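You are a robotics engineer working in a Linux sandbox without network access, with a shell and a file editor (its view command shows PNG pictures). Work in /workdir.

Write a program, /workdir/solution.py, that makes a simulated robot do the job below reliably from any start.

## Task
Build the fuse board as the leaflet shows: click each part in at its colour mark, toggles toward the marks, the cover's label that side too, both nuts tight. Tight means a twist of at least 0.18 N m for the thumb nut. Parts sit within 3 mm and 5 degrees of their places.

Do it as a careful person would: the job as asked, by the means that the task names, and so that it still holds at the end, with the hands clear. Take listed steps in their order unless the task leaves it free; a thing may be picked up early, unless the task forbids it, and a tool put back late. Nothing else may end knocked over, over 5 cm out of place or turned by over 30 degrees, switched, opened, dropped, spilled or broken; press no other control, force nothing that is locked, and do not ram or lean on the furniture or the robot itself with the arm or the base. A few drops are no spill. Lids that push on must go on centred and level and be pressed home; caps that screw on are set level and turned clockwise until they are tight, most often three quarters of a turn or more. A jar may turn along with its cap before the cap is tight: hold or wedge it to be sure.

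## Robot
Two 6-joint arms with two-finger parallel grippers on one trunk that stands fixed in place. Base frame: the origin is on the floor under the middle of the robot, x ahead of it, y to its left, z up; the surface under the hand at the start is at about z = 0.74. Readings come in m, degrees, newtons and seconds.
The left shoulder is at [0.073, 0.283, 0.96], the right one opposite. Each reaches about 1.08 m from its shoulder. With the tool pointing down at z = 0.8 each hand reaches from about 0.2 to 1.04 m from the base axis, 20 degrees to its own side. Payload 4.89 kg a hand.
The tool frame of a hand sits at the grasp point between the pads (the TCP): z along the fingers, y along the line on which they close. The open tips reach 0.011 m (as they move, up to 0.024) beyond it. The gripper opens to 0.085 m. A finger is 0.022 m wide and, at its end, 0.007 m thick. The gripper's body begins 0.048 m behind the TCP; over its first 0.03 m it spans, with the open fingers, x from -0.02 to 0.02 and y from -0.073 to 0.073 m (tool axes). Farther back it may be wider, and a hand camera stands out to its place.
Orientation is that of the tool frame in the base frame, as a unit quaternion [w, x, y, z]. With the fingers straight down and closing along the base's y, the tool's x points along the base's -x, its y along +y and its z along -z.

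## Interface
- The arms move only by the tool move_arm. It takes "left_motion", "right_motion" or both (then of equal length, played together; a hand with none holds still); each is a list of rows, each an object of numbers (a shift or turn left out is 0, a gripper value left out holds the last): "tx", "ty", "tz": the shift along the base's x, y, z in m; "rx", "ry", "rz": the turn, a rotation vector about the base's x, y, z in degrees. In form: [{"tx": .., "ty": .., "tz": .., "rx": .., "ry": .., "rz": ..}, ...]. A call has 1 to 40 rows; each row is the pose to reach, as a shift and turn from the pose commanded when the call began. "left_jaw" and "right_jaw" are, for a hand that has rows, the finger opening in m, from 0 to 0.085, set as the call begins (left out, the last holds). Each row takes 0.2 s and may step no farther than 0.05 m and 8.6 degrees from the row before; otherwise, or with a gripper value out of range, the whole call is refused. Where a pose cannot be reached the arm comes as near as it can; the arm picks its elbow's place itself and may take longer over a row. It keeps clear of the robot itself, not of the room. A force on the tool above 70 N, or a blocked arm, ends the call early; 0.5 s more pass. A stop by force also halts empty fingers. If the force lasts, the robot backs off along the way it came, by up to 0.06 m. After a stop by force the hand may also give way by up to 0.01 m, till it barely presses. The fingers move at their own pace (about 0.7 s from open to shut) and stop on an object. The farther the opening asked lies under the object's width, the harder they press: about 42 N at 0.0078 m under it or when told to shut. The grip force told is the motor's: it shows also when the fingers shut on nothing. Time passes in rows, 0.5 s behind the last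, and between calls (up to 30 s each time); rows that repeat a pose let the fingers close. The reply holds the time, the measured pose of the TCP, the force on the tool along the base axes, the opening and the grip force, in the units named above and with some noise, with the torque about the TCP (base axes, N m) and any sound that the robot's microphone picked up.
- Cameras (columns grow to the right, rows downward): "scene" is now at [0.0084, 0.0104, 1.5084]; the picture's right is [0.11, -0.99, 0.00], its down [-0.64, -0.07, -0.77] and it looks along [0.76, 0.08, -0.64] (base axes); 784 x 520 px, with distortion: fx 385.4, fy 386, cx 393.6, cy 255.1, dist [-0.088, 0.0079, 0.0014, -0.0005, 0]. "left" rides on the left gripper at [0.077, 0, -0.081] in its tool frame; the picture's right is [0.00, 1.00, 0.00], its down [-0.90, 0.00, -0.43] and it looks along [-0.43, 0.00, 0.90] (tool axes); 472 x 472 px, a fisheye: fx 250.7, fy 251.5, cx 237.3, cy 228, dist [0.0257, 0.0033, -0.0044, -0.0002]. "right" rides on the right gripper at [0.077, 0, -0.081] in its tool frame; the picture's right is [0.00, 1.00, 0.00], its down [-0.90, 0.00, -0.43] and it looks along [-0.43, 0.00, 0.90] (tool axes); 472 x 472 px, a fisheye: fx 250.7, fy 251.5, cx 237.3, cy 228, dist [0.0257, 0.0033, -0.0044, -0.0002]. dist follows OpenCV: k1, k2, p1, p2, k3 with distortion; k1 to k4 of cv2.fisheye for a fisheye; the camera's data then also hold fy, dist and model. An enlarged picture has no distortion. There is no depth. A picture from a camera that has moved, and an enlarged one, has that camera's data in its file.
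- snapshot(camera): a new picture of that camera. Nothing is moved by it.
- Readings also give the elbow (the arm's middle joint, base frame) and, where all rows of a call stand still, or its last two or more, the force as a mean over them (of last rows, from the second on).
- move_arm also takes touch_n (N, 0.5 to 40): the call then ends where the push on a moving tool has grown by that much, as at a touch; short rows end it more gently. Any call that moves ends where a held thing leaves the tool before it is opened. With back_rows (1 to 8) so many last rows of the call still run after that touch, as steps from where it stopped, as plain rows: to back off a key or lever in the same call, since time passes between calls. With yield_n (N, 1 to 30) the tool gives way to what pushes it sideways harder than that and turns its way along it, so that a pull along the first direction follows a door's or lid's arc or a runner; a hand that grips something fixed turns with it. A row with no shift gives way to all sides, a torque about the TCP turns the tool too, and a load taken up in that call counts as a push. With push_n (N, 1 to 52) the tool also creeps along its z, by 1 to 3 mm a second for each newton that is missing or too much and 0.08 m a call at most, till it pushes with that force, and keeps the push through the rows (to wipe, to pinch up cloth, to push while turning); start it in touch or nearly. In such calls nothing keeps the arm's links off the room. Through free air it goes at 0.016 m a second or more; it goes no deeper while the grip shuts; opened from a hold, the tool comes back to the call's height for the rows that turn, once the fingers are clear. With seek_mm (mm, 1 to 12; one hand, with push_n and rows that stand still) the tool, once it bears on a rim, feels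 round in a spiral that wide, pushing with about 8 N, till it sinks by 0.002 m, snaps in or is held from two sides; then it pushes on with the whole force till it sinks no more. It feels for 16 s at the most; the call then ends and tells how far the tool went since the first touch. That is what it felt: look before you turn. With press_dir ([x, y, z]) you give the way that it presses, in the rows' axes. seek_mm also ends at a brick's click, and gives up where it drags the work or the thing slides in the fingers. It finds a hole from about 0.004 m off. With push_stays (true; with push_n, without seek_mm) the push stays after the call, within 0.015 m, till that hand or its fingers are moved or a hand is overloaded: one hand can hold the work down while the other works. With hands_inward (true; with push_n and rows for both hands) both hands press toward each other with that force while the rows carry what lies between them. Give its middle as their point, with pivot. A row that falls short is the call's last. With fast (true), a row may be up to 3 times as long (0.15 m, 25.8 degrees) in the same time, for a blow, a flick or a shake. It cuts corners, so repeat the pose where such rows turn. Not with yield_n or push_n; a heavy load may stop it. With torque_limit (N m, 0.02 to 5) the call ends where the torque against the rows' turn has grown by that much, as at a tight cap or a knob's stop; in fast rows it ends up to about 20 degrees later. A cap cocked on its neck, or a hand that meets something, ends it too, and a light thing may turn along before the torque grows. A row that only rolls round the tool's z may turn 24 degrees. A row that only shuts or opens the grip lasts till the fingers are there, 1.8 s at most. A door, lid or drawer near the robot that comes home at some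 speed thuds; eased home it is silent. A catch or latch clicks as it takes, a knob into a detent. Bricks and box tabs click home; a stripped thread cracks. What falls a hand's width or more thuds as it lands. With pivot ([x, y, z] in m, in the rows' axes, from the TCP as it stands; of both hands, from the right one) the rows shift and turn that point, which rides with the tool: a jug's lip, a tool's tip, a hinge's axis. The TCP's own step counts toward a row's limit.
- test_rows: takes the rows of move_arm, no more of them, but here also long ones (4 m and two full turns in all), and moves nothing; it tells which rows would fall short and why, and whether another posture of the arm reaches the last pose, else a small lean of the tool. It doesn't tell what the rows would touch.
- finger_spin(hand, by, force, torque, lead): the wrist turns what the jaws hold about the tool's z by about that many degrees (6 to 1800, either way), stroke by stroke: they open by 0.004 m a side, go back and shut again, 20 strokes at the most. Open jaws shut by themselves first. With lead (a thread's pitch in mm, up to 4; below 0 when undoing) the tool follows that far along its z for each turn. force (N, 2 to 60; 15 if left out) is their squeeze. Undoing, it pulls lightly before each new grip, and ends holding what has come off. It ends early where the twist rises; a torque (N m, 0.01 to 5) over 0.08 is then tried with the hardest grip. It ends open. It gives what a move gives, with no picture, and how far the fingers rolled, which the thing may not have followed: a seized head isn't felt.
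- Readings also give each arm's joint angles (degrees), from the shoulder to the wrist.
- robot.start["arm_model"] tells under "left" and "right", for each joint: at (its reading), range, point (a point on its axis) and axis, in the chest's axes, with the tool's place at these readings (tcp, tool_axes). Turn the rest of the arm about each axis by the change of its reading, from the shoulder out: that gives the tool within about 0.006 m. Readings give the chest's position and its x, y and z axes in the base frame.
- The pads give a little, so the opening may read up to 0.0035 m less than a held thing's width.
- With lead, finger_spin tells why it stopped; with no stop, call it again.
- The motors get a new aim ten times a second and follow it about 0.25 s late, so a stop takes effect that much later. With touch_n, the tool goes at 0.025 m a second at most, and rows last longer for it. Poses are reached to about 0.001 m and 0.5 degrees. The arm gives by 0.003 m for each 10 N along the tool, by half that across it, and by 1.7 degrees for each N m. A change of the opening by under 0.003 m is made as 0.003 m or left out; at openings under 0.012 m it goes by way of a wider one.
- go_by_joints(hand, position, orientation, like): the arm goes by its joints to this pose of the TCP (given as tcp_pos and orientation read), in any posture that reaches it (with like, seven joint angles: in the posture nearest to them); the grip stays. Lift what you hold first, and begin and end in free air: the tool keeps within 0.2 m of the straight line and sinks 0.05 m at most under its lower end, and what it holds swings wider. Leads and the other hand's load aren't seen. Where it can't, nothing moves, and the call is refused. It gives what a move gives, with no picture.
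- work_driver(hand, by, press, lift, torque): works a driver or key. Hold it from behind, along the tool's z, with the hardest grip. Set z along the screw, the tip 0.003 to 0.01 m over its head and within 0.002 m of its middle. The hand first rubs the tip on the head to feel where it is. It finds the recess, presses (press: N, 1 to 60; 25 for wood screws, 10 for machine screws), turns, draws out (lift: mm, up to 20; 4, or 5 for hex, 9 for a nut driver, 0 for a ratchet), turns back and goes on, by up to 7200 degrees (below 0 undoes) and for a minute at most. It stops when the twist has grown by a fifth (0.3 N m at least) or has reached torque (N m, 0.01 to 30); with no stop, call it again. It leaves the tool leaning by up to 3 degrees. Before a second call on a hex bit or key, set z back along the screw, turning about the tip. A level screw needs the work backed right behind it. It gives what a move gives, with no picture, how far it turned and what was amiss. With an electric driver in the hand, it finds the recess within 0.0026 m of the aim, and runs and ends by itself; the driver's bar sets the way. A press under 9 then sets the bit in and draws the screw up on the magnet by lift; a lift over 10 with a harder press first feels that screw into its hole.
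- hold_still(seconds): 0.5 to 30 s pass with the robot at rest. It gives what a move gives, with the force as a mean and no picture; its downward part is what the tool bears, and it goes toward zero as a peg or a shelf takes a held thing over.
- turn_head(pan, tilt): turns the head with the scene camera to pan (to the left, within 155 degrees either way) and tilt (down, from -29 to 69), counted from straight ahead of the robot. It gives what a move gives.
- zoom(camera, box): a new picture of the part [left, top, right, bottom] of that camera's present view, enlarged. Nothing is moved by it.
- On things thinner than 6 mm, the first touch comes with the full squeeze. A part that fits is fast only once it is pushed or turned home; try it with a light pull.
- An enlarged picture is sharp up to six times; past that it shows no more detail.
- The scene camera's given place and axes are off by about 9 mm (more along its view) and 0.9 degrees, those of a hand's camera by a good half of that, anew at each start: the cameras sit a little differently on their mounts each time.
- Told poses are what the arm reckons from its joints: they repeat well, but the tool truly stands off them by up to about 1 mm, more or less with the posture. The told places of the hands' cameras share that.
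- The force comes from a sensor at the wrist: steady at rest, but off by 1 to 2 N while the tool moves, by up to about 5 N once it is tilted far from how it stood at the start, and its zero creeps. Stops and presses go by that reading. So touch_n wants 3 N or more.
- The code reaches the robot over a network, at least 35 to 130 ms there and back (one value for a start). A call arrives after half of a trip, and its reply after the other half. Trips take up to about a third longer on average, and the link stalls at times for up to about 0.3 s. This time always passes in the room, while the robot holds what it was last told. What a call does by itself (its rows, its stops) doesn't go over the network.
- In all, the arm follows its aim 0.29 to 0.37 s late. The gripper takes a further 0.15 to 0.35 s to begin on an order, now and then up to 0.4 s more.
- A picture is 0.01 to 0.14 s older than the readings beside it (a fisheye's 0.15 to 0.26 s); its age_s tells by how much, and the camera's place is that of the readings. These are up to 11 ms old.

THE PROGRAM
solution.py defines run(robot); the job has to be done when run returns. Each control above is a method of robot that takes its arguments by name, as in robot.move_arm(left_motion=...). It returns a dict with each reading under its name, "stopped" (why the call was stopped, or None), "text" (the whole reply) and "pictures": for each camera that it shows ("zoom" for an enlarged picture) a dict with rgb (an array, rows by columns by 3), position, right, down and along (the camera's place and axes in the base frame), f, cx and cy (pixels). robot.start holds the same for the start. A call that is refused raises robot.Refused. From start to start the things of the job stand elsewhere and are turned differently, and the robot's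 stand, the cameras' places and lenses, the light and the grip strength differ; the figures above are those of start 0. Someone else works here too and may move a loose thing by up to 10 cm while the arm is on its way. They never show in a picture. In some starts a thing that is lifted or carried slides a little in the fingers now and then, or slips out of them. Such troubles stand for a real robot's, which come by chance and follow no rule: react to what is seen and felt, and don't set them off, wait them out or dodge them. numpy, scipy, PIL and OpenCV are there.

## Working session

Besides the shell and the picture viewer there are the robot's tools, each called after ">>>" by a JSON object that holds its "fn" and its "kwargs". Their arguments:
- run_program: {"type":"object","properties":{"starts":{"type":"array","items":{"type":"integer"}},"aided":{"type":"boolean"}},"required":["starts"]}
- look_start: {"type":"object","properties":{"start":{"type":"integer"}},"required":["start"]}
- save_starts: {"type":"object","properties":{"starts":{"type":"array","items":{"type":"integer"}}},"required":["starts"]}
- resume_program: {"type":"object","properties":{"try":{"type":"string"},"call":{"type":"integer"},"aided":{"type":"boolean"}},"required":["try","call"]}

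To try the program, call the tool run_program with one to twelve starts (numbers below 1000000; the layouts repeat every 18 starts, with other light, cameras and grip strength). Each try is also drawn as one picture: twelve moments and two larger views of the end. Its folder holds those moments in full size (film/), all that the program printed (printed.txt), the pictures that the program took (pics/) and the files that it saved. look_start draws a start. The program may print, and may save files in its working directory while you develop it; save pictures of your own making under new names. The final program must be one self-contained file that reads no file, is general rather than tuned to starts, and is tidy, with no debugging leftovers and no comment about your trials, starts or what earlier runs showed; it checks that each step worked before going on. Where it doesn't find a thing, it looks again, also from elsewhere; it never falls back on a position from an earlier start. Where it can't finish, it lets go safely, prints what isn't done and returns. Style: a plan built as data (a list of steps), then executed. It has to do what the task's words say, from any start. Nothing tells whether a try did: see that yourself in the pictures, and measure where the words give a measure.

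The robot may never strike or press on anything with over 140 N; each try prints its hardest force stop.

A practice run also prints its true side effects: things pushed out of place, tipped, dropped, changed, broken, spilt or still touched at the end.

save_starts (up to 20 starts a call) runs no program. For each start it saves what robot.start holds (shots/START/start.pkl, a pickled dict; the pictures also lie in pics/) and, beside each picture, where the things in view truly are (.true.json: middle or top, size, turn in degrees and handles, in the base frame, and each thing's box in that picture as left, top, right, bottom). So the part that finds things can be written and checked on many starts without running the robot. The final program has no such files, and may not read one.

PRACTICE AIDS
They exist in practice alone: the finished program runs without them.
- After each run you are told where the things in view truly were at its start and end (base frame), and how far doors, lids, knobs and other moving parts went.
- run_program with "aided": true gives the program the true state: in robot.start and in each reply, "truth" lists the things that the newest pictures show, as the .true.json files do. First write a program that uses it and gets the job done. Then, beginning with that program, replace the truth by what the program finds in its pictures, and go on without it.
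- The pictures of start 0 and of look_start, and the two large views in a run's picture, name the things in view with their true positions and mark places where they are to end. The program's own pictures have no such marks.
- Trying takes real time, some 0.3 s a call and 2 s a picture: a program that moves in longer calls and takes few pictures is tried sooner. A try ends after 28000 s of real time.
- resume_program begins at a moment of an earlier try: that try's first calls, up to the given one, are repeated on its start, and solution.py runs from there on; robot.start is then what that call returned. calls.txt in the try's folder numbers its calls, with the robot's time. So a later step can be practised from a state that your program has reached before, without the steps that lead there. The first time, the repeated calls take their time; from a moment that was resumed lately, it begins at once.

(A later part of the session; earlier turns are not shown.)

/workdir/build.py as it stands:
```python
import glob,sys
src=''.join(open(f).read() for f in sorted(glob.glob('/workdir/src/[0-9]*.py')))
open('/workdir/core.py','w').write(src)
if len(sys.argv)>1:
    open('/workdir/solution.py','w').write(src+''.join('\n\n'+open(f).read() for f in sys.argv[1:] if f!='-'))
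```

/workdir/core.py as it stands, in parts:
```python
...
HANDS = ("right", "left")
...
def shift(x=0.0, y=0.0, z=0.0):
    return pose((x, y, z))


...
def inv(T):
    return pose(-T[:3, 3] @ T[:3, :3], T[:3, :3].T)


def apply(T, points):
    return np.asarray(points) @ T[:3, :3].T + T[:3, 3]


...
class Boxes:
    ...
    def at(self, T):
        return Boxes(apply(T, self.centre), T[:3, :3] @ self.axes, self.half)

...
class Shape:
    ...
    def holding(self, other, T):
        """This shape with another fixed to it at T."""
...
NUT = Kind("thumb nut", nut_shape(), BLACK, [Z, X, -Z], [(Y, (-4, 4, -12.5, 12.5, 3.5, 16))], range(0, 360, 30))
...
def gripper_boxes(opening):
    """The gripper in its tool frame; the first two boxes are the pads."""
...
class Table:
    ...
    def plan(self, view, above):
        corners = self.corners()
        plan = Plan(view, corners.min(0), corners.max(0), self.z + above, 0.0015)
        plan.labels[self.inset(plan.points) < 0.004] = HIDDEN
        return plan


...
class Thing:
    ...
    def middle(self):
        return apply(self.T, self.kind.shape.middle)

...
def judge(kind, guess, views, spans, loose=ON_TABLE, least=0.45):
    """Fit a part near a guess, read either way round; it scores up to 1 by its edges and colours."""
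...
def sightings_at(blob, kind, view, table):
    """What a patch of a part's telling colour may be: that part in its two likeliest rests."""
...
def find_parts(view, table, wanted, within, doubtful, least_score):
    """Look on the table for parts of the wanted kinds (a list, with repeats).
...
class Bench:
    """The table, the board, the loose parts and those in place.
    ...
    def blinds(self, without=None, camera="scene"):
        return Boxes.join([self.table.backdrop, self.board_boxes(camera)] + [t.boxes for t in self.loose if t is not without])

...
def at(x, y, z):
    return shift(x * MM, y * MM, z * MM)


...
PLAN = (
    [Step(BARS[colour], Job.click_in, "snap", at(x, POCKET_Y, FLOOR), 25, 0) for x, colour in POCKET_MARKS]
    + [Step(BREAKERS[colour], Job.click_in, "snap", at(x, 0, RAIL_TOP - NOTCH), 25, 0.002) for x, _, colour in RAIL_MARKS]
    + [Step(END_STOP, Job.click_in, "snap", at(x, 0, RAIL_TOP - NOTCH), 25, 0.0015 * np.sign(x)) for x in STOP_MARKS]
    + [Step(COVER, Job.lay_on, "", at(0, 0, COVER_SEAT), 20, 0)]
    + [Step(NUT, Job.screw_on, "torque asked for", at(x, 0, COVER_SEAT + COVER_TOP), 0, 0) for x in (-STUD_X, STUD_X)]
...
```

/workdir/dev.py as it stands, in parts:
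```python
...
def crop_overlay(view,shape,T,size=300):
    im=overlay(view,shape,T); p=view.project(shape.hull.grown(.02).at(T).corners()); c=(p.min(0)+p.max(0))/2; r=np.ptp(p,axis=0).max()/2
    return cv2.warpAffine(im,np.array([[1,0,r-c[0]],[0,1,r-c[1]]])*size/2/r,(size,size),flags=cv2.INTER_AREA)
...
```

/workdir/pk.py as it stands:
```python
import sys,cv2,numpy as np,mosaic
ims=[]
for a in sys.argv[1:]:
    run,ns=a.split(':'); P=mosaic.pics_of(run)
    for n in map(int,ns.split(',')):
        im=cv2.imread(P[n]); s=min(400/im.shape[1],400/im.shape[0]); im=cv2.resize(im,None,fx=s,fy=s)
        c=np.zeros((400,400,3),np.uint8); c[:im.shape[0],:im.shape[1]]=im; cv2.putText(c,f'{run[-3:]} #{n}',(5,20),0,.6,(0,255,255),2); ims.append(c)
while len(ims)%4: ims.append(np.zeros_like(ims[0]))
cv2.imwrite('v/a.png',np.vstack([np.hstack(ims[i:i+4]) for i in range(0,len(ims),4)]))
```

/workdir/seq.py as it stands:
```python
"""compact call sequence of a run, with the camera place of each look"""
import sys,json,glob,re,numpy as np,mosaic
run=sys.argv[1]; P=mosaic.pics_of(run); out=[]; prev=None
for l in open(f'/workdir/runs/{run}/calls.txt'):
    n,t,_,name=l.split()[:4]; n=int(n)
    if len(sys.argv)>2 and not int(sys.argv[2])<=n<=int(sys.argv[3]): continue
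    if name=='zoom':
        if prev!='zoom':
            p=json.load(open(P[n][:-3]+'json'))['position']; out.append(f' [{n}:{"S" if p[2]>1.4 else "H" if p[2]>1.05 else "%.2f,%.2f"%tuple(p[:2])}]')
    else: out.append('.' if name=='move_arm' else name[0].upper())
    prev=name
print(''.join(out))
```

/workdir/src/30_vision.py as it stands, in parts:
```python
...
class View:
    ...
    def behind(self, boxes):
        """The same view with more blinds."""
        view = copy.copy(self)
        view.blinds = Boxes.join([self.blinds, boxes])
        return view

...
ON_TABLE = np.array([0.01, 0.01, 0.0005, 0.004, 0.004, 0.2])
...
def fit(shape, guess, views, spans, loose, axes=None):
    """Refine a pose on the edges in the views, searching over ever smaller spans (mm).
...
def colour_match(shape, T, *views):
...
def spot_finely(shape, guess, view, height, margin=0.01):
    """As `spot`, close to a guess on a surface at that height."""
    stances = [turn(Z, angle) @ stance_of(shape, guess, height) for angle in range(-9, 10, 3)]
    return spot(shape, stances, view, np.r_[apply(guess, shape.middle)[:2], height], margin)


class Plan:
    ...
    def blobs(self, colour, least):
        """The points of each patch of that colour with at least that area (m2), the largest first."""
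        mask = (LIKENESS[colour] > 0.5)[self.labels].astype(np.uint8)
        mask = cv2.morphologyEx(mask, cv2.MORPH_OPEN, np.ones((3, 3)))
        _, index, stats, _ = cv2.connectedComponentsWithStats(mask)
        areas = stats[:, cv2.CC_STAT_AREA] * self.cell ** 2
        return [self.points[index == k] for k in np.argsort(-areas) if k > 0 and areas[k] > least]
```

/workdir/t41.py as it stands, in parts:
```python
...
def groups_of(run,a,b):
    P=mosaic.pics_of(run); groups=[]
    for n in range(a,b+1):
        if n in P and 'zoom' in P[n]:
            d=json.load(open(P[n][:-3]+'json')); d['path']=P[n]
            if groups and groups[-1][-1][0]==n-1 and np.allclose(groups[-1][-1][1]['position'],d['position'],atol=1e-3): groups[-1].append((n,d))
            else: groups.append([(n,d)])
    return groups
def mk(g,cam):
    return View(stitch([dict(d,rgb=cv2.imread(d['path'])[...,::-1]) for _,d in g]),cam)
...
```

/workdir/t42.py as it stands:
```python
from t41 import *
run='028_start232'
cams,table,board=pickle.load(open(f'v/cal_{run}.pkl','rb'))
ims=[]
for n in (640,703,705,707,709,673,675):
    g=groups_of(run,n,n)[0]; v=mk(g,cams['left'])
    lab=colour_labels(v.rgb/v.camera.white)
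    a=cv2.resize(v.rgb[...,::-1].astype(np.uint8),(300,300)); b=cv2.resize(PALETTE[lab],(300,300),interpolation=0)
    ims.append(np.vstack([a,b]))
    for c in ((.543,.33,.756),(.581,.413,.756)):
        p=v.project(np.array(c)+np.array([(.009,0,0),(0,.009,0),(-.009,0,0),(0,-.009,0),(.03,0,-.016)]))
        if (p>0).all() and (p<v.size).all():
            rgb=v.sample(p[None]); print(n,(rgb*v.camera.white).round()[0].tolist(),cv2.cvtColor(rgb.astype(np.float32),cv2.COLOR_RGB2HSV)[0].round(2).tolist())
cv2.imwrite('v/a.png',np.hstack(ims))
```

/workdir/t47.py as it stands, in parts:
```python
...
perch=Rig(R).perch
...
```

```bash
cd /workdir && python3 t42.py >/dev/null && cat > t48.py <<'EOF'
from t47 import *
run='028_start232'
cams,table,board=pickle.load(open(f'v/cal_{run}.pkl','rb'))
for f in (old,new):
    core.colour_labels=f
    b=Bench(None,[NUT,NUT]); b.table,b.board=table,board
    for s in PLAN[:-2]: b.assembly=b.assembly.holding(s.kind.shape,s.seat)
    for g in groups_of(run,651,686):
        pos=np.array(g[0][1]['position']); cam='scene' if pos[2]>1.4 else HANDS[bool(apply(inv(table.T),pos)[1]>0)]
        v=mk(g,cams[cam])
        if cam!='scene': v.blinds=gripper_boxes(.085).at(v.told@inv(perch[cam]))
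        print(f.__name__,g[0][0],cam,[t.middle.round(4) for t in find_parts(v.behind(b.blinds()),table,[NUT,NUT],np.inf if cam=='scene' else .294,[],.7)])
    v=mk(groups_of(run,640,640)[0],cams['left']); v.blinds=gripper_boxes(.036).at(v.told@inv(perch['left']))
    T=shift(.543,.33,board['left'][2,3]); G=spot_finely(NUT.shape,T,v,T[2,3],.015).T,T
    print([ (round(s.score,2),s.thing.middle.round(4)) for s in (judge(NUT,T,[v],(3,1.8,1.2,.8),least=.3) for T in G)])
EOF
python3 t48.py
```

```text
old_labels 651 right []
old_labels 658 right []
old_labels 666 left []
old_labels 673 left []
old_labels 680 scene [array([0.5421, 0.3311, 0.7476]), array([0.5802, 0.4146, 0.7476])]
[(0, array([0.5436, 0.3283, 0.747 ])), (0, array([0.543, 0.33 , 0.747]))]
colour_labels 651 right []
colour_labels 658 right []
colour_labels 666 left [array([0.5827, 0.4122, 0.7476])]
colour_labels 673 left []
colour_labels 680 scene [array([0.5421, 0.3311, 0.7476]), array([0.5802, 0.4145, 0.7476])]
[(np.float64(0.82), array([0.5434, 0.3289, 0.747 ])), (np.float64(0.84), array([0.5434, 0.3289, 0.747 ]))]
```

View /workdir/v/a.png

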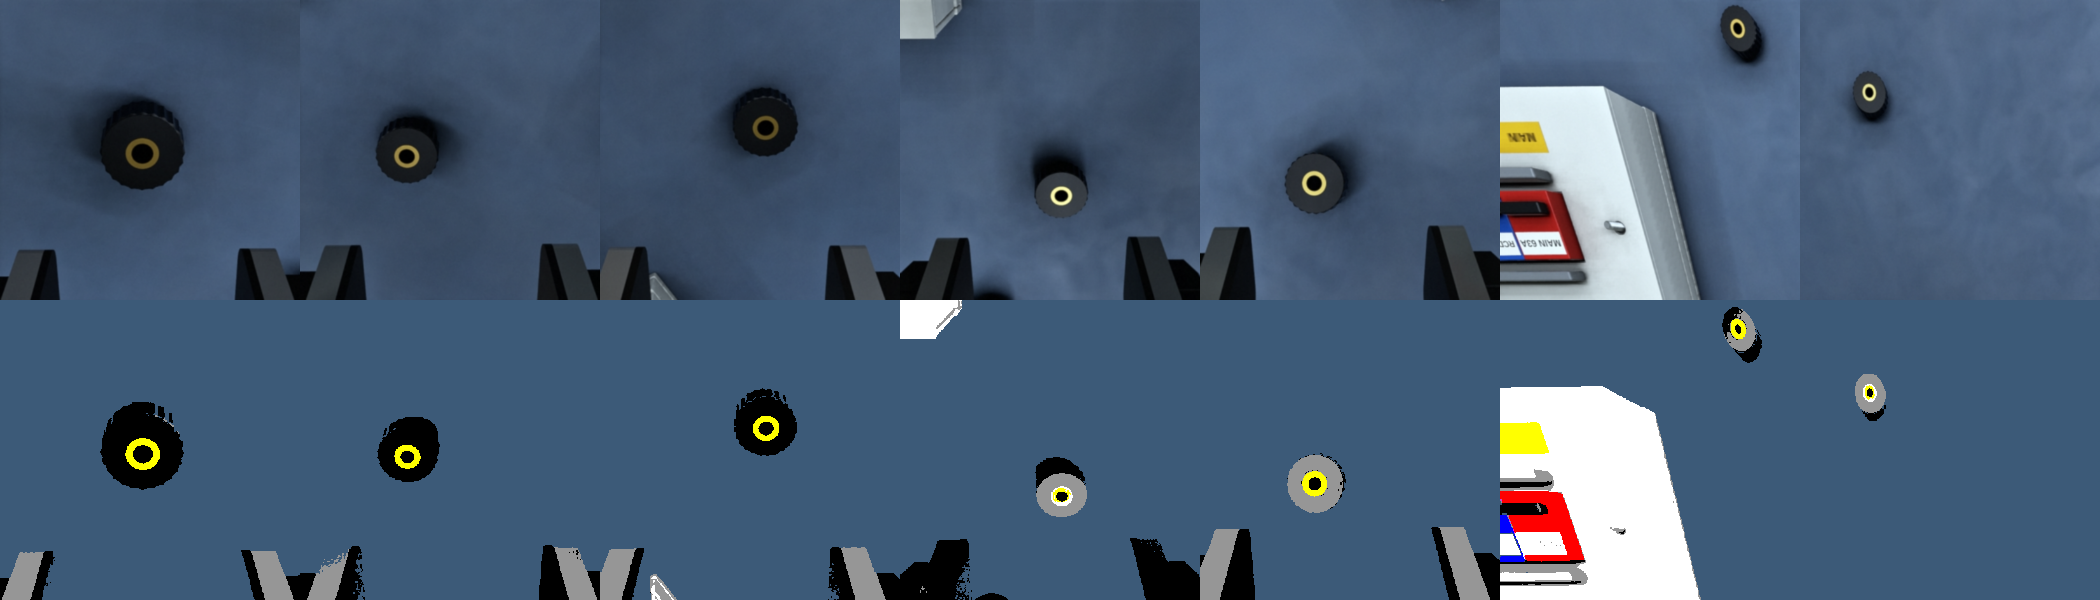

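```bash
cd /workdir && cat > t49.py <<'EOF'
from t47 import *
run='028_start232'
cams,table,board=pickle.load(open(f'v/cal_{run}.pkl','rb'))
b=Bench(None,[NUT,NUT]); b.table,b.board=table,board
for s in PLAN[:-2]: b.assembly=b.assembly.holding(s.kind.shape,s.seat)
ims=[]
for g in groups_of(run,666,679):
    v=mk(g,cams['left']); v.blinds=gripper_boxes(.085).at(v.told@inv(perch['left'])); v=v.behind(b.blinds())
    print(g[0][0],v.eye,v.f)
    for blob in table.plan(v,.015).blobs(BLACK,100e-6)[:12]:
        if np.linalg.norm(blob.mean(0)[:2]-(.56,.37))<.09:
            print(blob.mean(0),len(blob),[(round(s.score,2),s.thing.middle.round(4),s.thing.T[2,:3].round(1)) for s in sightings_at(blob,NUT,v,table)])
    for c in ((.5434,.3289),(.5815,.413)):
        T=shift(*c,table.z); f=fit(NUT.shape,T,[v],(4,2.5,1.5),ON_TABLE); print(' true',f.support,f.count,f.T[:3,3],colour_match(NUT.shape,f.T,v)[:2]); ims.append(crop_overlay(v,NUT.shape,f.T,400))
cv2.imwrite('v/a.png',np.hstack(ims))
EOF
python3 t49.py
```

```text
666 [0.6988 0.2155 1.1561] 639.2
[0.5856 0.4082 0.7546] 223 [(np.float64(0.72), array([0.5827, 0.4122, 0.7476]), array([ 0., -0.,  1.])), (0, array([0.5842, 0.4068, 0.7521]), array([1., 0., 0.])), (0, array([0.5823, 0.4128, 0.7476]), array([ 0.,  0., -1.]))]
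[0.5499 0.3258 0.7546] 191 [(np.float64(0.77), array([0.5448, 0.329 , 0.7476]), array([ 0., -0.,  1.])), (0, array([0.5495, 0.3277, 0.7521]), array([1., 0., 0.])), (np.float64(0.5), array([0.5427, 0.3303, 0.7476]), array([ 0.,  0., -1.]))]
 true 0.9841269841269841 63 [0.5448 0.329  0.7396] (np.float64(0.5668533852343021), np.float64(0.912006812375816))
 true 0.9583333333333334 72 [0.5827 0.4122 0.7396] (np.float64(0.4606385846769921), np.float64(1.0))
673 [0.6986 0.476  1.1568] 639.2
[0.5471 0.3318 0.7546] 200 [(np.float64(0.74), array([0.5438, 0.33  , 0.7476]), array([ 0., -0.,  1.])), (0, array([0.5462, 0.329 , 0.7521]), array([1., 0., 0.])), (0, array([0.5431, 0.3286, 0.7476]), array([ 0.,  0., -1.]))]
[0.583  0.4134 0.7546] 162 [(0, array([0.5829, 0.4125, 0.7476]), array([0., 0., 1.])), (0, array([0.5842, 0.4152, 0.7521]), array([1., 0., 0.])), (0, array([0.5818, 0.4117, 0.7476]), array([ 0.,  0., -1.]))]
 true 0.9722222222222222 72 [0.5439 0.33   0.7396] (np.float64(0.4930186339055434), np.float64(1.0))
 true 0.9444444444444444 72 [0.5819 0.413  0.7396] (np.float64(0.4174202827785326), np.float64(1.0))
```

View /workdir/v/a.png

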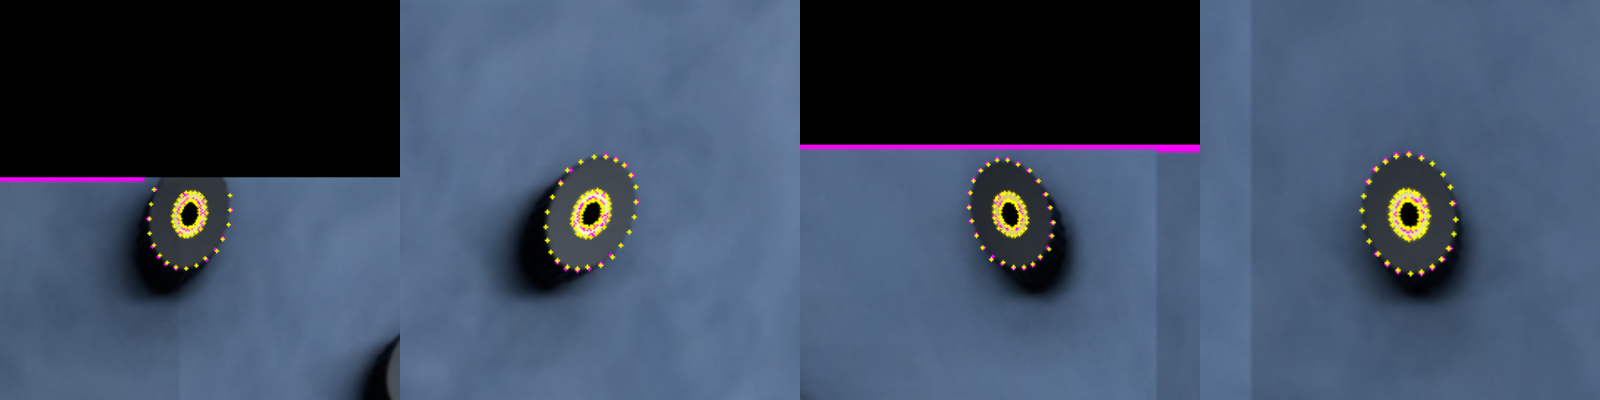

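```bash
cd /workdir && python3 build.py - && cp solution.py sol_031.py && rm -rf src_031 && cp -r src src_031 && python3 -m pyflakes solution.py 2>/dev/null; python3 -c "import solution; print(len(solution.PLAN))"
```

```text
16
```

>>> {"fn": "run_program", "kwargs": {"starts": [232,235,236,237,238,246]}}

```text
start 232: the program ran to its end; ended at 1466 s after 684 calls; force stops 0; side effects: none; picture: runs/031_start232/film.png
truly, at the start (base frame, m): fuse board cover middle [0.728, 0.457, 0.769], turned -82.0 degrees; main switch middle [0.745, -0.117, 0.758], turned -148.0 degrees; trip switch middle [0.537, -0.301, 0.758], turned 82.0 degrees; yellow breaker middle [0.832, -0.255, 0.749], turned -168.0 degrees; black breaker middle [0.532, -0.406, 0.749], turned 128.0 degrees; black breaker middle [0.615, -0.217, 0.749], turned 147.0 degrees; yellow breaker middle [0.639, -0.368, 0.749], turned -10.0 degrees; green breaker middle [0.822, -0.065, 0.749], turned -174.0 degrees; green breaker middle [0.717, -0.233, 0.749], turned -46.0 degrees; end stop middle [0.691, -0.334, 0.745], turned -126.0 degrees; thumb nut middle [0.581, 0.413, 0.748], turned 38.0 degrees; end stop middle [0.791, -0.418, 0.745], turned 76.0 degrees; thumb nut middle [0.543, 0.33, 0.748], turned -168.0 degrees; neutral bar middle [0.496, 0.02, 0.747], turned -102.0 degrees; neutral bar middle [0.616, -0.128, 0.747], turned -180.0 degrees; earth bar middle [0.528, -0.117, 0.747], turned -164.0 degrees
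truly, at the end (base frame, m): fuse board cover middle [0.672, 0.101, 0.784], turned -91.0 degrees; main switch middle [0.672, 0.174, 0.784], turned -90.0 degrees; trip switch middle [0.672, 0.138, 0.784], turned -90.0 degrees; yellow breaker middle [0.672, 0.056, 0.784], turned -90.0 degrees; black breaker middle [0.672, 0.074, 0.784], turned -90.0 degrees; black breaker middle [0.672, 0.092, 0.784], turned -90.0 degrees; yellow breaker middle [0.672, 0.11, 0.784], turned -90.0 degrees; green breaker middle [0.672, 0.02, 0.784], turned -90.0 degrees; green breaker middle [0.672, 0.038, 0.784], turned -90.0 degrees; end stop middle [0.672, 0.196, 0.765], turned -90.0 degrees; thumb nut middle [0.672, 0.228, 0.806], turned -115.0 degrees; end stop middle [0.672, 0.006, 0.765], turned 91.0 degrees; thumb nut middle [0.672, -0.026, 0.806], turned -85.0 degrees; neutral bar middle [0.735, 0.101, 0.758], turned 90.0 degrees; neutral bar middle [0.735, 0.177, 0.758], turned 90.0 degrees; earth bar middle [0.735, 0.025, 0.758], turned -90.0 degrees
fitted: neutral bar
fitted: neutral bar
fitted: earth bar
fitted: main switch
fitted: trip switch
fitted: yellow breaker
fitted: black breaker
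fitted: black breaker
fitted: yellow breaker
fitted: green breaker
fitted: green breaker
fitted: end stop
fitted: end stop
fitted: cover
fitted: thumb nut
fitted: thumb nut

start 235: the program ran to its end; ended at 1644 s after 803 calls; force stops 1, the hardest at 70 N; side effects: none; picture: runs/031_start235/film.png
truly, at the start (base frame, m): fuse board cover middle [0.685, 0.466, 0.769], turned -177.0 degrees; main switch middle [0.824, -0.191, 0.758], turned -21.0 degrees; trip switch middle [0.712, -0.164, 0.758], turned 6.0 degrees; yellow breaker middle [0.525, -0.031, 0.749], turned -154.0 degrees; black breaker middle [0.72, -0.398, 0.749], turned 105.0 degrees; black breaker middle [0.464, -0.314, 0.749], turned 102.0 degrees; yellow breaker middle [0.593, -0.372, 0.749], turned -128.0 degrees; green breaker middle [0.804, 0.084, 0.749], turned -1.0 degrees; green breaker middle [0.61, -0.25, 0.749], turned -87.0 degrees; end stop middle [0.5, -0.255, 0.745], turned 60.0 degrees; thumb nut middle [0.544, 0.301, 0.748], turned -162.0 degrees; end stop middle [0.477, -0.182, 0.745], turned -21.0 degrees; thumb nut middle [0.46, 0.304, 0.748], turned -63.0 degrees; neutral bar middle [0.49, 0.144, 0.747], turned -122.0 degrees; neutral bar middle [0.551, -0.161, 0.747], turned -65.0 degrees; earth bar middle [0.613, -0.163, 0.747], turned -41.0 degrees
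truly, at the end (base frame, m): fuse board cover middle [0.67, 0.051, 0.784], turned -90.0 degrees; main switch middle [0.67, 0.123, 0.784], turned -90.0 degrees; trip switch middle [0.67, 0.087, 0.784], turned -90.0 degrees; yellow breaker middle [0.671, 0.005, 0.784], turned -90.0 degrees; black breaker middle [0.671, 0.041, 0.784], turned -90.0 degrees; black breaker middle [0.671, 0.023, 0.784], turned -90.0 degrees; yellow breaker middle [0.671, 0.059, 0.784], turned -90.0 degrees; green breaker middle [0.671, -0.031, 0.784], turned -90.0 degrees; green breaker middle [0.671, -0.013, 0.784], turned -90.0 degrees; thumb nut middle [0.671, -0.077, 0.806], turned 53.0 degrees; end stop middle [0.671, -0.045, 0.765], turned -90.0 degrees; thumb nut middle [0.67, 0.177, 0.806], turned 169.0 degrees; neutral bar middle [0.733, 0.127, 0.758], turned 90.0 degrees; neutral bar middle [0.733, 0.051, 0.758], turned -90.0 degrees; earth bar middle [0.734, -0.025, 0.758], turned 90.0 degrees
neutral bar: it does not click
fitted: neutral bar
fitted: neutral bar
fitted: earth bar
fitted: main switch
fitted: trip switch
fitted: yellow breaker
fitted: black breaker
fitted: black breaker
fitted: yellow breaker
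fitted: green breaker
fitted: green breaker
fitted: end stop
fitted: end stop
fitted: cover
fitted: thumb nut
fitted: thumb nut

start 236: the program ran to its end; ended at 1507 s after 702 calls; force stops 0; side effects: none; picture: runs/031_start236/film.png
truly, at the start (base frame, m): fuse board cover middle [0.805, 0.41, 0.769], turned 167.0 degrees; main switch middle [0.92, -0.349, 0.758], turned -45.0 degrees; trip switch middle [0.693, -0.178, 0.758], turned 61.0 degrees; yellow breaker middle [0.893, -0.223, 0.749], turned 148.0 degrees; black breaker middle [0.935, -0.09, 0.749], turned 160.0 degrees; black breaker middle [0.921, 0.004, 0.749], turned -84.0 degrees; yellow breaker middle [0.6, -0.293, 0.749], turned 86.0 degrees; green breaker middle [0.605, -0.405, 0.749], turned -59.0 degrees; green breaker middle [0.792, -0.38, 0.749], turned 81.0 degrees; end stop middle [0.634, -0.061, 0.745], turned 30.0 degrees; thumb nut middle [0.564, 0.349, 0.748], turned 161.0 degrees; end stop middle [0.781, -0.285, 0.745], turned 7.0 degrees; thumb nut middle [0.605, 0.121, 0.748], turned 133.0 degrees; neutral bar middle [0.614, 0.048, 0.747], turned -111.0 degrees; neutral bar middle [0.926, 0.135, 0.747], turned -46.0 degrees; earth bar middle [0.577, 0.193, 0.747], turned 150.0 degrees
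truly, at the end (base frame, m): fuse board cover middle [0.771, 0.051, 0.784], turned -90.0 degrees; main switch middle [0.77, 0.123, 0.784], turned -90.0 degrees; trip switch middle [0.77, 0.086, 0.784], turned -90.0 degrees; yellow breaker middle [0.771, 0.059, 0.784], turned -90.0 degrees; black breaker middle [0.771, 0.041, 0.784], turned -90.0 degrees; black breaker middle [0.771, 0.023, 0.784], turned -90.0 degrees; yellow breaker middle [0.771, 0.005, 0.784], turned -90.0 degrees; green breaker middle [0.771, -0.031, 0.784], turned -90.0 degrees; green breaker middle [0.771, -0.013, 0.784], turned -90.0 degrees; end stop middle [0.771, -0.045, 0.765], turned 90.0 degrees; thumb nut middle [0.77, 0.177, 0.806], turned 42.0 degrees; end stop middle [0.77, 0.146, 0.765], turned 90.0 degrees; thumb nut middle [0.771, -0.077, 0.806], turned -44.0 degrees; neutral bar middle [0.833, 0.051, 0.758], turned -90.0 degrees; neutral bar middle [0.833, 0.127, 0.758], turned 90.0 degrees; earth bar middle [0.834, -0.025, 0.758], turned 90.0 degrees
fitted: neutral bar
fitted: neutral bar
fitted: earth bar
fitted: main switch
fitted: trip switch
fitted: yellow breaker
fitted: black breaker
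fitted: black breaker
fitted: yellow breaker
fitted: green breaker
fitted: green breaker
fitted: end stop
fitted: end stop
fitted: cover
fitted: thumb nut
fitted: thumb nut

start 237: the program ran to its end; ended at 1598 s after 731 calls; force stops 0; side effects: none; picture: runs/031_start237/film.png
truly, at the start (base frame, m): fuse board cover middle [0.845, 0.427, 0.769], turned 165.0 degrees; main switch middle [0.93, 0.058, 0.758], turned 52.0 degrees; trip switch middle [0.693, -0.262, 0.758], turned 178.0 degrees; yellow breaker middle [0.794, -0.396, 0.749], turned 83.0 degrees; black breaker middle [0.923, -0.035, 0.749], turned -46.0 degrees; black breaker middle [0.747, -0.163, 0.775], turned -4.0 degrees; yellow breaker middle [0.837, -0.17, 0.749], turned -41.0 degrees; green breaker middle [0.599, -0.277, 0.749], turned 114.0 degrees; green breaker middle [0.625, -0.403, 0.749], turned -61.0 degrees; end stop middle [0.91, -0.328, 0.745], turned 73.0 degrees; thumb nut middle [0.636, 0.296, 0.748], turned 10.0 degrees; end stop middle [0.918, -0.213, 0.745], turned -137.0 degrees; thumb nut middle [0.621, 0.207, 0.748], turned -125.0 degrees; neutral bar middle [0.772, 0.262, 0.747], turned 133.0 degrees; neutral bar middle [0.684, -0.166, 0.747], turned 123.0 degrees; earth bar middle [0.568, 0.351, 0.747], turned 55.0 degrees
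truly, at the end (base frame, m): fuse board cover middle [0.77, 0.05, 0.784], turned -90.0 degrees; main switch middle [0.77, 0.122, 0.784], turned -90.0 degrees; trip switch middle [0.77, 0.087, 0.784], turned -90.0 degrees; yellow breaker middle [0.77, 0.06, 0.784], turned -90.0 degrees; black breaker middle [0.77, 0.024, 0.784], turned -90.0 degrees; black breaker middle [0.769, 0.042, 0.784], turned -90.0 degrees; yellow breaker middle [0.77, 0.006, 0.784], turned -90.0 degrees; green breaker middle [0.771, -0.03, 0.784], turned -90.0 degrees; green breaker middle [0.77, -0.012, 0.784], turned -90.0 degrees; end stop middle [0.77, -0.044, 0.765], turned -89.0 degrees; thumb nut middle [0.77, -0.076, 0.806], turned -143.0 degrees; end stop middle [0.77, 0.146, 0.765], turned -90.0 degrees; thumb nut middle [0.77, 0.178, 0.806], turned 98.0 degrees; neutral bar middle [0.833, 0.051, 0.758], turned -90.0 degrees; neutral bar middle [0.833, 0.127, 0.758], turned -90.0 degrees; earth bar middle [0.833, -0.025, 0.758], turned -89.0 degrees
fitted: neutral bar
fitted: neutral bar
fitted: earth bar
fitted: main switch
fitted: trip switch
fitted: yellow breaker
fitted: black breaker
fitted: black breaker
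fitted: yellow breaker
fitted: green breaker
fitted: green breaker
fitted: end stop
fitted: end stop
fitted: cover
fitted: thumb nut
fitted: thumb nut

start 238: the program ran to its end; ended at 1795 s after 883 calls; force stops 1, the hardest at 92 N; side effects: none; picture: runs/031_start238/film.png
truly, at the start (base frame, m): fuse board cover middle [0.871, 0.383, 0.769], turned -82.0 degrees; main switch middle [0.978, -0.009, 0.758], turned -10.0 degrees; trip switch middle [0.93, -0.46, 0.758], turned 48.0 degrees; yellow breaker middle [0.702, -0.457, 0.749], turned -138.0 degrees; black breaker middle [1.001, -0.262, 0.749], turned 115.0 degrees; black breaker middle [0.609, -0.321, 0.749], turned 121.0 degrees; yellow breaker middle [0.822, -0.226, 0.749], turned -85.0 degrees; green breaker middle [0.967, -0.146, 0.749], turned 155.0 degrees; green breaker middle [0.633, -0.198, 0.749], turned -124.0 degrees; end stop middle [0.732, -0.268, 0.745], turned 13.0 degrees; thumb nut middle [0.718, 0.252, 0.748], turned 15.0 degrees; end stop middle [0.837, -0.408, 0.745], turned 82.0 degrees; thumb nut middle [0.65, 0.202, 0.748], turned 92.0 degrees; neutral bar middle [0.676, 0.134, 0.747], turned 111.0 degrees; neutral bar middle [0.642, -0.013, 0.747], turned -29.0 degrees; earth bar middle [0.689, 0.321, 0.747], turned -150.0 degrees
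truly, at the end (base frame, m): fuse board cover middle [0.821, 0.05, 0.784], turned -90.0 degrees; main switch middle [0.821, 0.121, 0.784], turned -90.0 degrees; trip switch middle [0.821, 0.086, 0.784], turned -90.0 degrees; yellow breaker middle [0.82, 0.005, 0.784], turned -90.0 degrees; black breaker middle [0.82, 0.023, 0.784], turned -90.0 degrees; black breaker middle [0.821, 0.041, 0.784], turned -90.0 degrees; yellow breaker middle [0.821, 0.059, 0.784], turned -90.0 degrees; green breaker middle [0.82, -0.013, 0.784], turned -90.0 degrees; green breaker middle [0.82, -0.031, 0.784], turned -90.0 degrees; end stop middle [0.821, 0.145, 0.765], turned 90.0 degrees; thumb nut middle [0.821, 0.177, 0.806], turned -174.0 degrees; end stop middle [0.82, -0.045, 0.765], turned -91.0 degrees; thumb nut middle [0.82, -0.077, 0.806], turned -53.0 degrees; neutral bar middle [0.884, 0.126, 0.758], turned 90.0 degrees; neutral bar middle [0.883, 0.05, 0.758], turned 90.0 degrees; earth bar middle [0.883, -0.026, 0.758], turned -90.0 degrees
fitted: neutral bar
fitted: neutral bar
earth bar: the fingers do not get down to it
fitted: earth bar
main switch: there is no sign that it is fast
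fitted: main switch
fitted: trip switch
fitted: yellow breaker
fitted: black breaker
fitted: black breaker
fitted: yellow breaker
fitted: green breaker
fitted: green breaker
fitted: end stop
fitted: end stop
fitted: cover
fitted: thumb nut
fitted: thumb nut

start 246: the program ran to its end; ended at 1512 s after 735 calls; force stops 0; side effects: none; picture: runs/031_start246/film.png
truly, at the start (base frame, m): fuse board cover middle [0.777, 0.283, 0.769], turned -93.0 degrees; main switch middle [0.922, -0.406, 0.758], turned 100.0 degrees; trip switch middle [0.839, -0.475, 0.758], turned 28.0 degrees; yellow breaker middle [0.796, -0.336, 0.749], turned -51.0 degrees; black breaker middle [0.698, -0.379, 0.749], turned 177.0 degrees; black breaker middle [0.656, -0.017, 0.749], turned 118.0 degrees; yellow breaker middle [0.729, -0.556, 0.749], turned -89.0 degrees; green breaker middle [1.006, -0.498, 0.749], turned -106.0 degrees; green breaker middle [0.637, -0.422, 0.749], turned -134.0 degrees; end stop middle [0.918, -0.266, 0.745], turned -162.0 degrees; thumb nut middle [0.655, 0.07, 0.748], turned -149.0 degrees; end stop middle [0.686, -0.21, 0.745], turned -26.0 degrees; thumb nut middle [0.627, 0.132, 0.748], turned 146.0 degrees; neutral bar middle [0.631, 0.295, 0.747], turned -31.0 degrees; neutral bar middle [0.995, -0.327, 0.747], turned 16.0 degrees; earth bar middle [0.949, 0.059, 0.747], turned -75.0 degrees
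truly, at the end (base frame, m): fuse board cover middle [0.819, -0.051, 0.784], turned -90.0 degrees; main switch middle [0.819, 0.021, 0.784], turned -89.0 degrees; trip switch middle [0.819, -0.015, 0.784], turned -90.0 degrees; yellow breaker middle [0.82, -0.096, 0.784], turned -90.0 degrees; black breaker middle [0.82, -0.077, 0.784], turned -90.0 degrees; black breaker middle [0.82, -0.059, 0.784], turned -90.0 degrees; yellow breaker middle [0.82, -0.041, 0.784], turned -90.0 degrees; green breaker middle [0.821, -0.131, 0.784], turned -90.0 degrees; green breaker middle [0.82, -0.113, 0.784], turned -90.0 degrees; end stop middle [0.819, 0.045, 0.765], turned -89.0 degrees; thumb nut middle [0.821, -0.177, 0.806], turned 42.0 degrees; end stop middle [0.82, -0.146, 0.765], turned -89.0 degrees; thumb nut middle [0.819, 0.077, 0.806], turned -40.0 degrees; neutral bar middle [0.882, 0.026, 0.758], turned 90.0 degrees; neutral bar middle [0.883, -0.05, 0.758], turned 91.0 degrees; earth bar middle [0.883, -0.126, 0.758], turned -90.0 degrees
fitted: neutral bar
fitted: neutral bar
fitted: earth bar
fitted: main switch
fitted: trip switch
yellow breaker: the fingers did not close on it
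fitted: yellow breaker
fitted: black breaker
fitted: black breaker
fitted: yellow breaker
fitted: green breaker
fitted: green breaker
fitted: end stop
fitted: end stop
fitted: cover
fitted: thumb nut
fitted: thumb nut
```

```bash
cd /workdir && python3 seq.py 031_start235 0 900 | fold -w 220; echo; python3 seq.py 031_start238 110 480 | fold -w 220; ls runs/031_start235/film
```

```text
..TS [5:S]. [13:0.77,-0.02]. [18:0.65,-0.12]. [23:0.62,-0.06]. [28:0.51,0.03]. [33:0.62,0.13]. [38:0.64,0.06].. [44:0.77,0.09]. [49:0.64,0.19]. [54:0.58,0.09]. [59:0.50,0.04]. [64:0.68,-0.07]. [69:0.67,0.05]. [74:S]. [81
:H]. [88:H].. [96:H]. [103:H]. [110:S]. [117:H]. [124:0.47,-0.31]. [126:0.46,-0.21]. [128:0.56,-0.05]. [130:0.54,-0.16].. [133:0.39,0.21]. [135:0.39,0.21]..... [141:0.69,0.29]..... [147:0.59,0.29]..... [153:0.65,0.13]. [
157:0.65,0.13].............. [172:0.65,0.13]. [176:0.65,0.13]............... [192:0.66,0.37]...... [199:H]. [206:H]. [213:H].. [221:H]. [228:H]. [235:S]. [242:0.66,0.19]..... [248:0.64,0.12]. [252:0.64,0.13]......... [26
2:0.64,0.13]. [264:0.44,-0.21]..... [270:0.52,0.10]..... [276:0.60,0.02]..... [282:0.66,0.05]. [286:0.66,0.05]......... [296:0.66,0.05]. [298:0.53,-0.25]..... [304:0.52,0.10]...... [311:0.49,0.13]..... [317:0.66,-0.03]. 
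[321:0.65,-0.03]......... [331:0.65,-0.03]. [333:0.92,-0.23]...... [340:0.82,-0.31]...... [347:0.82,-0.35]..... [353:0.67,0.04]. [357:0.67,0.04].......... [368:0.67,0.04]. [370:0.73,-0.16]..... [376:0.68,-0.13]..... [382
:0.71,-0.16]..... [388:0.67,0.01]. [394:0.67,0.01]......... [404:0.67,0.01].. [407:0.57,-0.41]..... [413:0.63,-0.20]..... [419:0.68,-0.20]..... [425:0.67,-0.02]. [431:0.67,-0.03]........... [443:0.67,-0.02]. [445:0.71,-0
.37]..... [451:0.63,-0.20]..... [457:0.68,-0.20]...... [464:0.67,-0.04]. [470:0.67,-0.04].......... [481:0.67,-0.04]. [483:0.45,-0.28]. [485:0.45,-0.29]..... [491:0.63,-0.20]..... [497:0.68,-0.20]..... [503:0.67,-0.06]. 
[509:0.67,-0.06]........ [518:0.67,-0.06]. [520:0.40,-0.09]..... [526:0.76,-0.18]...... [533:0.76,-0.12]...... [540:0.67,-0.08]. [546:0.67,-0.08]........ [555:0.67,-0.08].. [558:0.61,-0.30]..... [564:0.53,-0.22]..... [57
0:0.57,-0.22]..... [576:0.67,-0.10]. [582:0.67,-0.10]........... [594:0.67,-0.10].. [597:0.75,0.09]..... [603:0.60,-0.22]...... [610:0.68,-0.22]..... [616:0.53,-0.22]..... [622:0.57,-0.22]..... [628:0.67,-0.12]. [634:0.6
7,-0.12]........ [643:0.67,-0.11].. [646:0.56,-0.15]. [648:0.56,-0.15]..... [654:0.67,-0.20]..... [660:0.52,-0.20]..... [666:0.67,0.24]. [672:0.67,0.24]......... [682:0.67,0.24]. [684:0.51,-0.19]. [686:0.52,-0.20]..... [
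692:0.49,-0.20]..... [698:0.52,-0.20]..... [704:0.67,-0.14]. [710:0.67,-0.14]........ [719:0.67,-0.14].. [722:0.61,0.46]..... [731:0.67,-0.03]. [740:0.67,-0.02]...... [750:0.67,-0.03].. [756:0.40,0.26]. [758:0.40,0.26]..
... [764:0.63,0.24]. [770:0.63,0.24]...FFFF. [779:0.60,0.21]. [781:0.48,0.27]. [783:0.47,0.27]..... [789:0.67,0.00]. [793:0.67,-0.00]...FFFF. [802:0.62,-0.02].

 [110:S]. [117:0.69,0.14]..... [123:0.53,0.08]..... [129:0.58,0.09]..... [135:0.81,0.13]. [139:0.81,0.13]........ [148:0.81,0.13]. [150:0.63,-0.04]..... [156:0.52,0.06]..... [162:0.56,0.05]..... [168:0.80,0.05]. [172:0.8
0,0.05]........... [184:0.80,0.05]. [186:0.67,0.35]..... [192:H].. [200:H]. [207:H].. [215:H]. [222:H]. [229:S]. [236:H].. [244:0.78,0.36]. [246:0.59,0.36]. [248:0.69,0.20]. [250:0.67,0.28]. [252:0.62,0.29]...... [259:0.
70,0.11]...... [266:0.73,-0.03]...... [273:0.68,0.02]..... [279:0.58,0.12]..... [285:0.80,-0.03]. [289:0.79,-0.03].......... [300:0.79,-0.03].. [303:0.87,0.01]..... [309:0.73,0.12]...... [316:0.55,-0.05]....... [324:0.65
,0.04]...... [331:0.66,-0.03]..... [337:0.82,0.04]. [341:0.82,0.04]................ [358:H].. [366:H]. [373:H].. [381:H]. [388:H]. [395:S]. [402:H].. [410:0.93,0.18]. [412:0.73,0.18]. [414:0.83,0.02]. [416:0.81,0.11]. [4
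18:0.75,0.12]...... [425:0.75,0.12]. [429:0.75,0.12].......... [440:0.75,0.12].. [443:0.89,-0.50]..... [449:0.69,0.01]..... [455:0.62,0.08]..... [461:0.54,0.05]...... [468:0.58,0.05]..... [474:0.82,0.01]. [480:0.82,0.01]
00_0s.png
01_37s.png
02_111s.png
03_166s.png
04_233s.png
05_381s.png
06_528s.png
07_808s.png
08_946s.png
09_1112s.png
10_1415s.png
11_1644s.png
```

View /workdir/runs/031_start235/film.png

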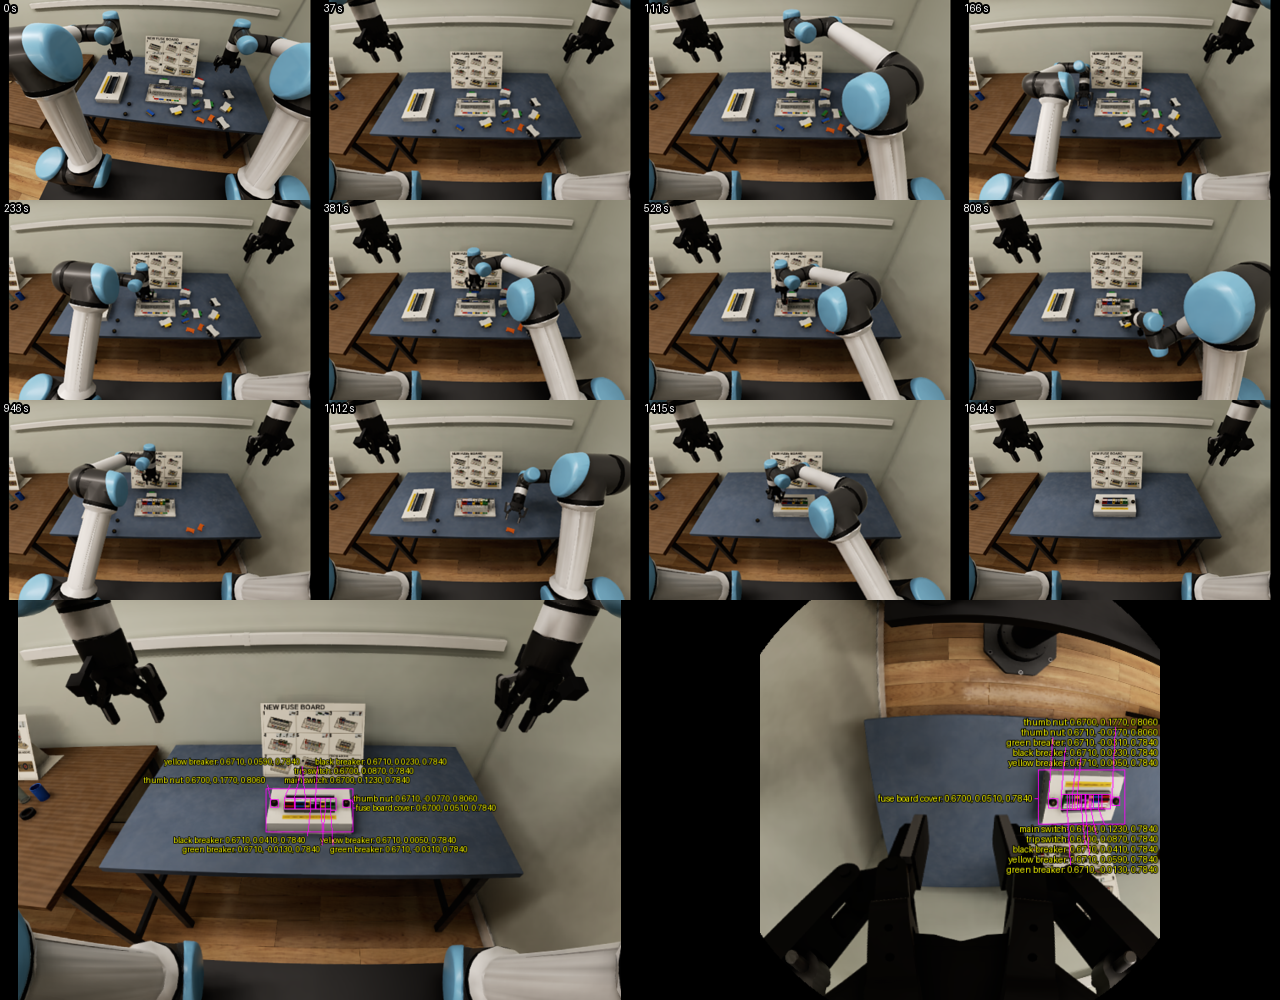

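```bash
cd /workdir && python3 pk.py 031_start235:157,176,192,252,262,682,719,802 031_start238:341,412,414,418,440,250,252,300
```

```text
(no output)
```

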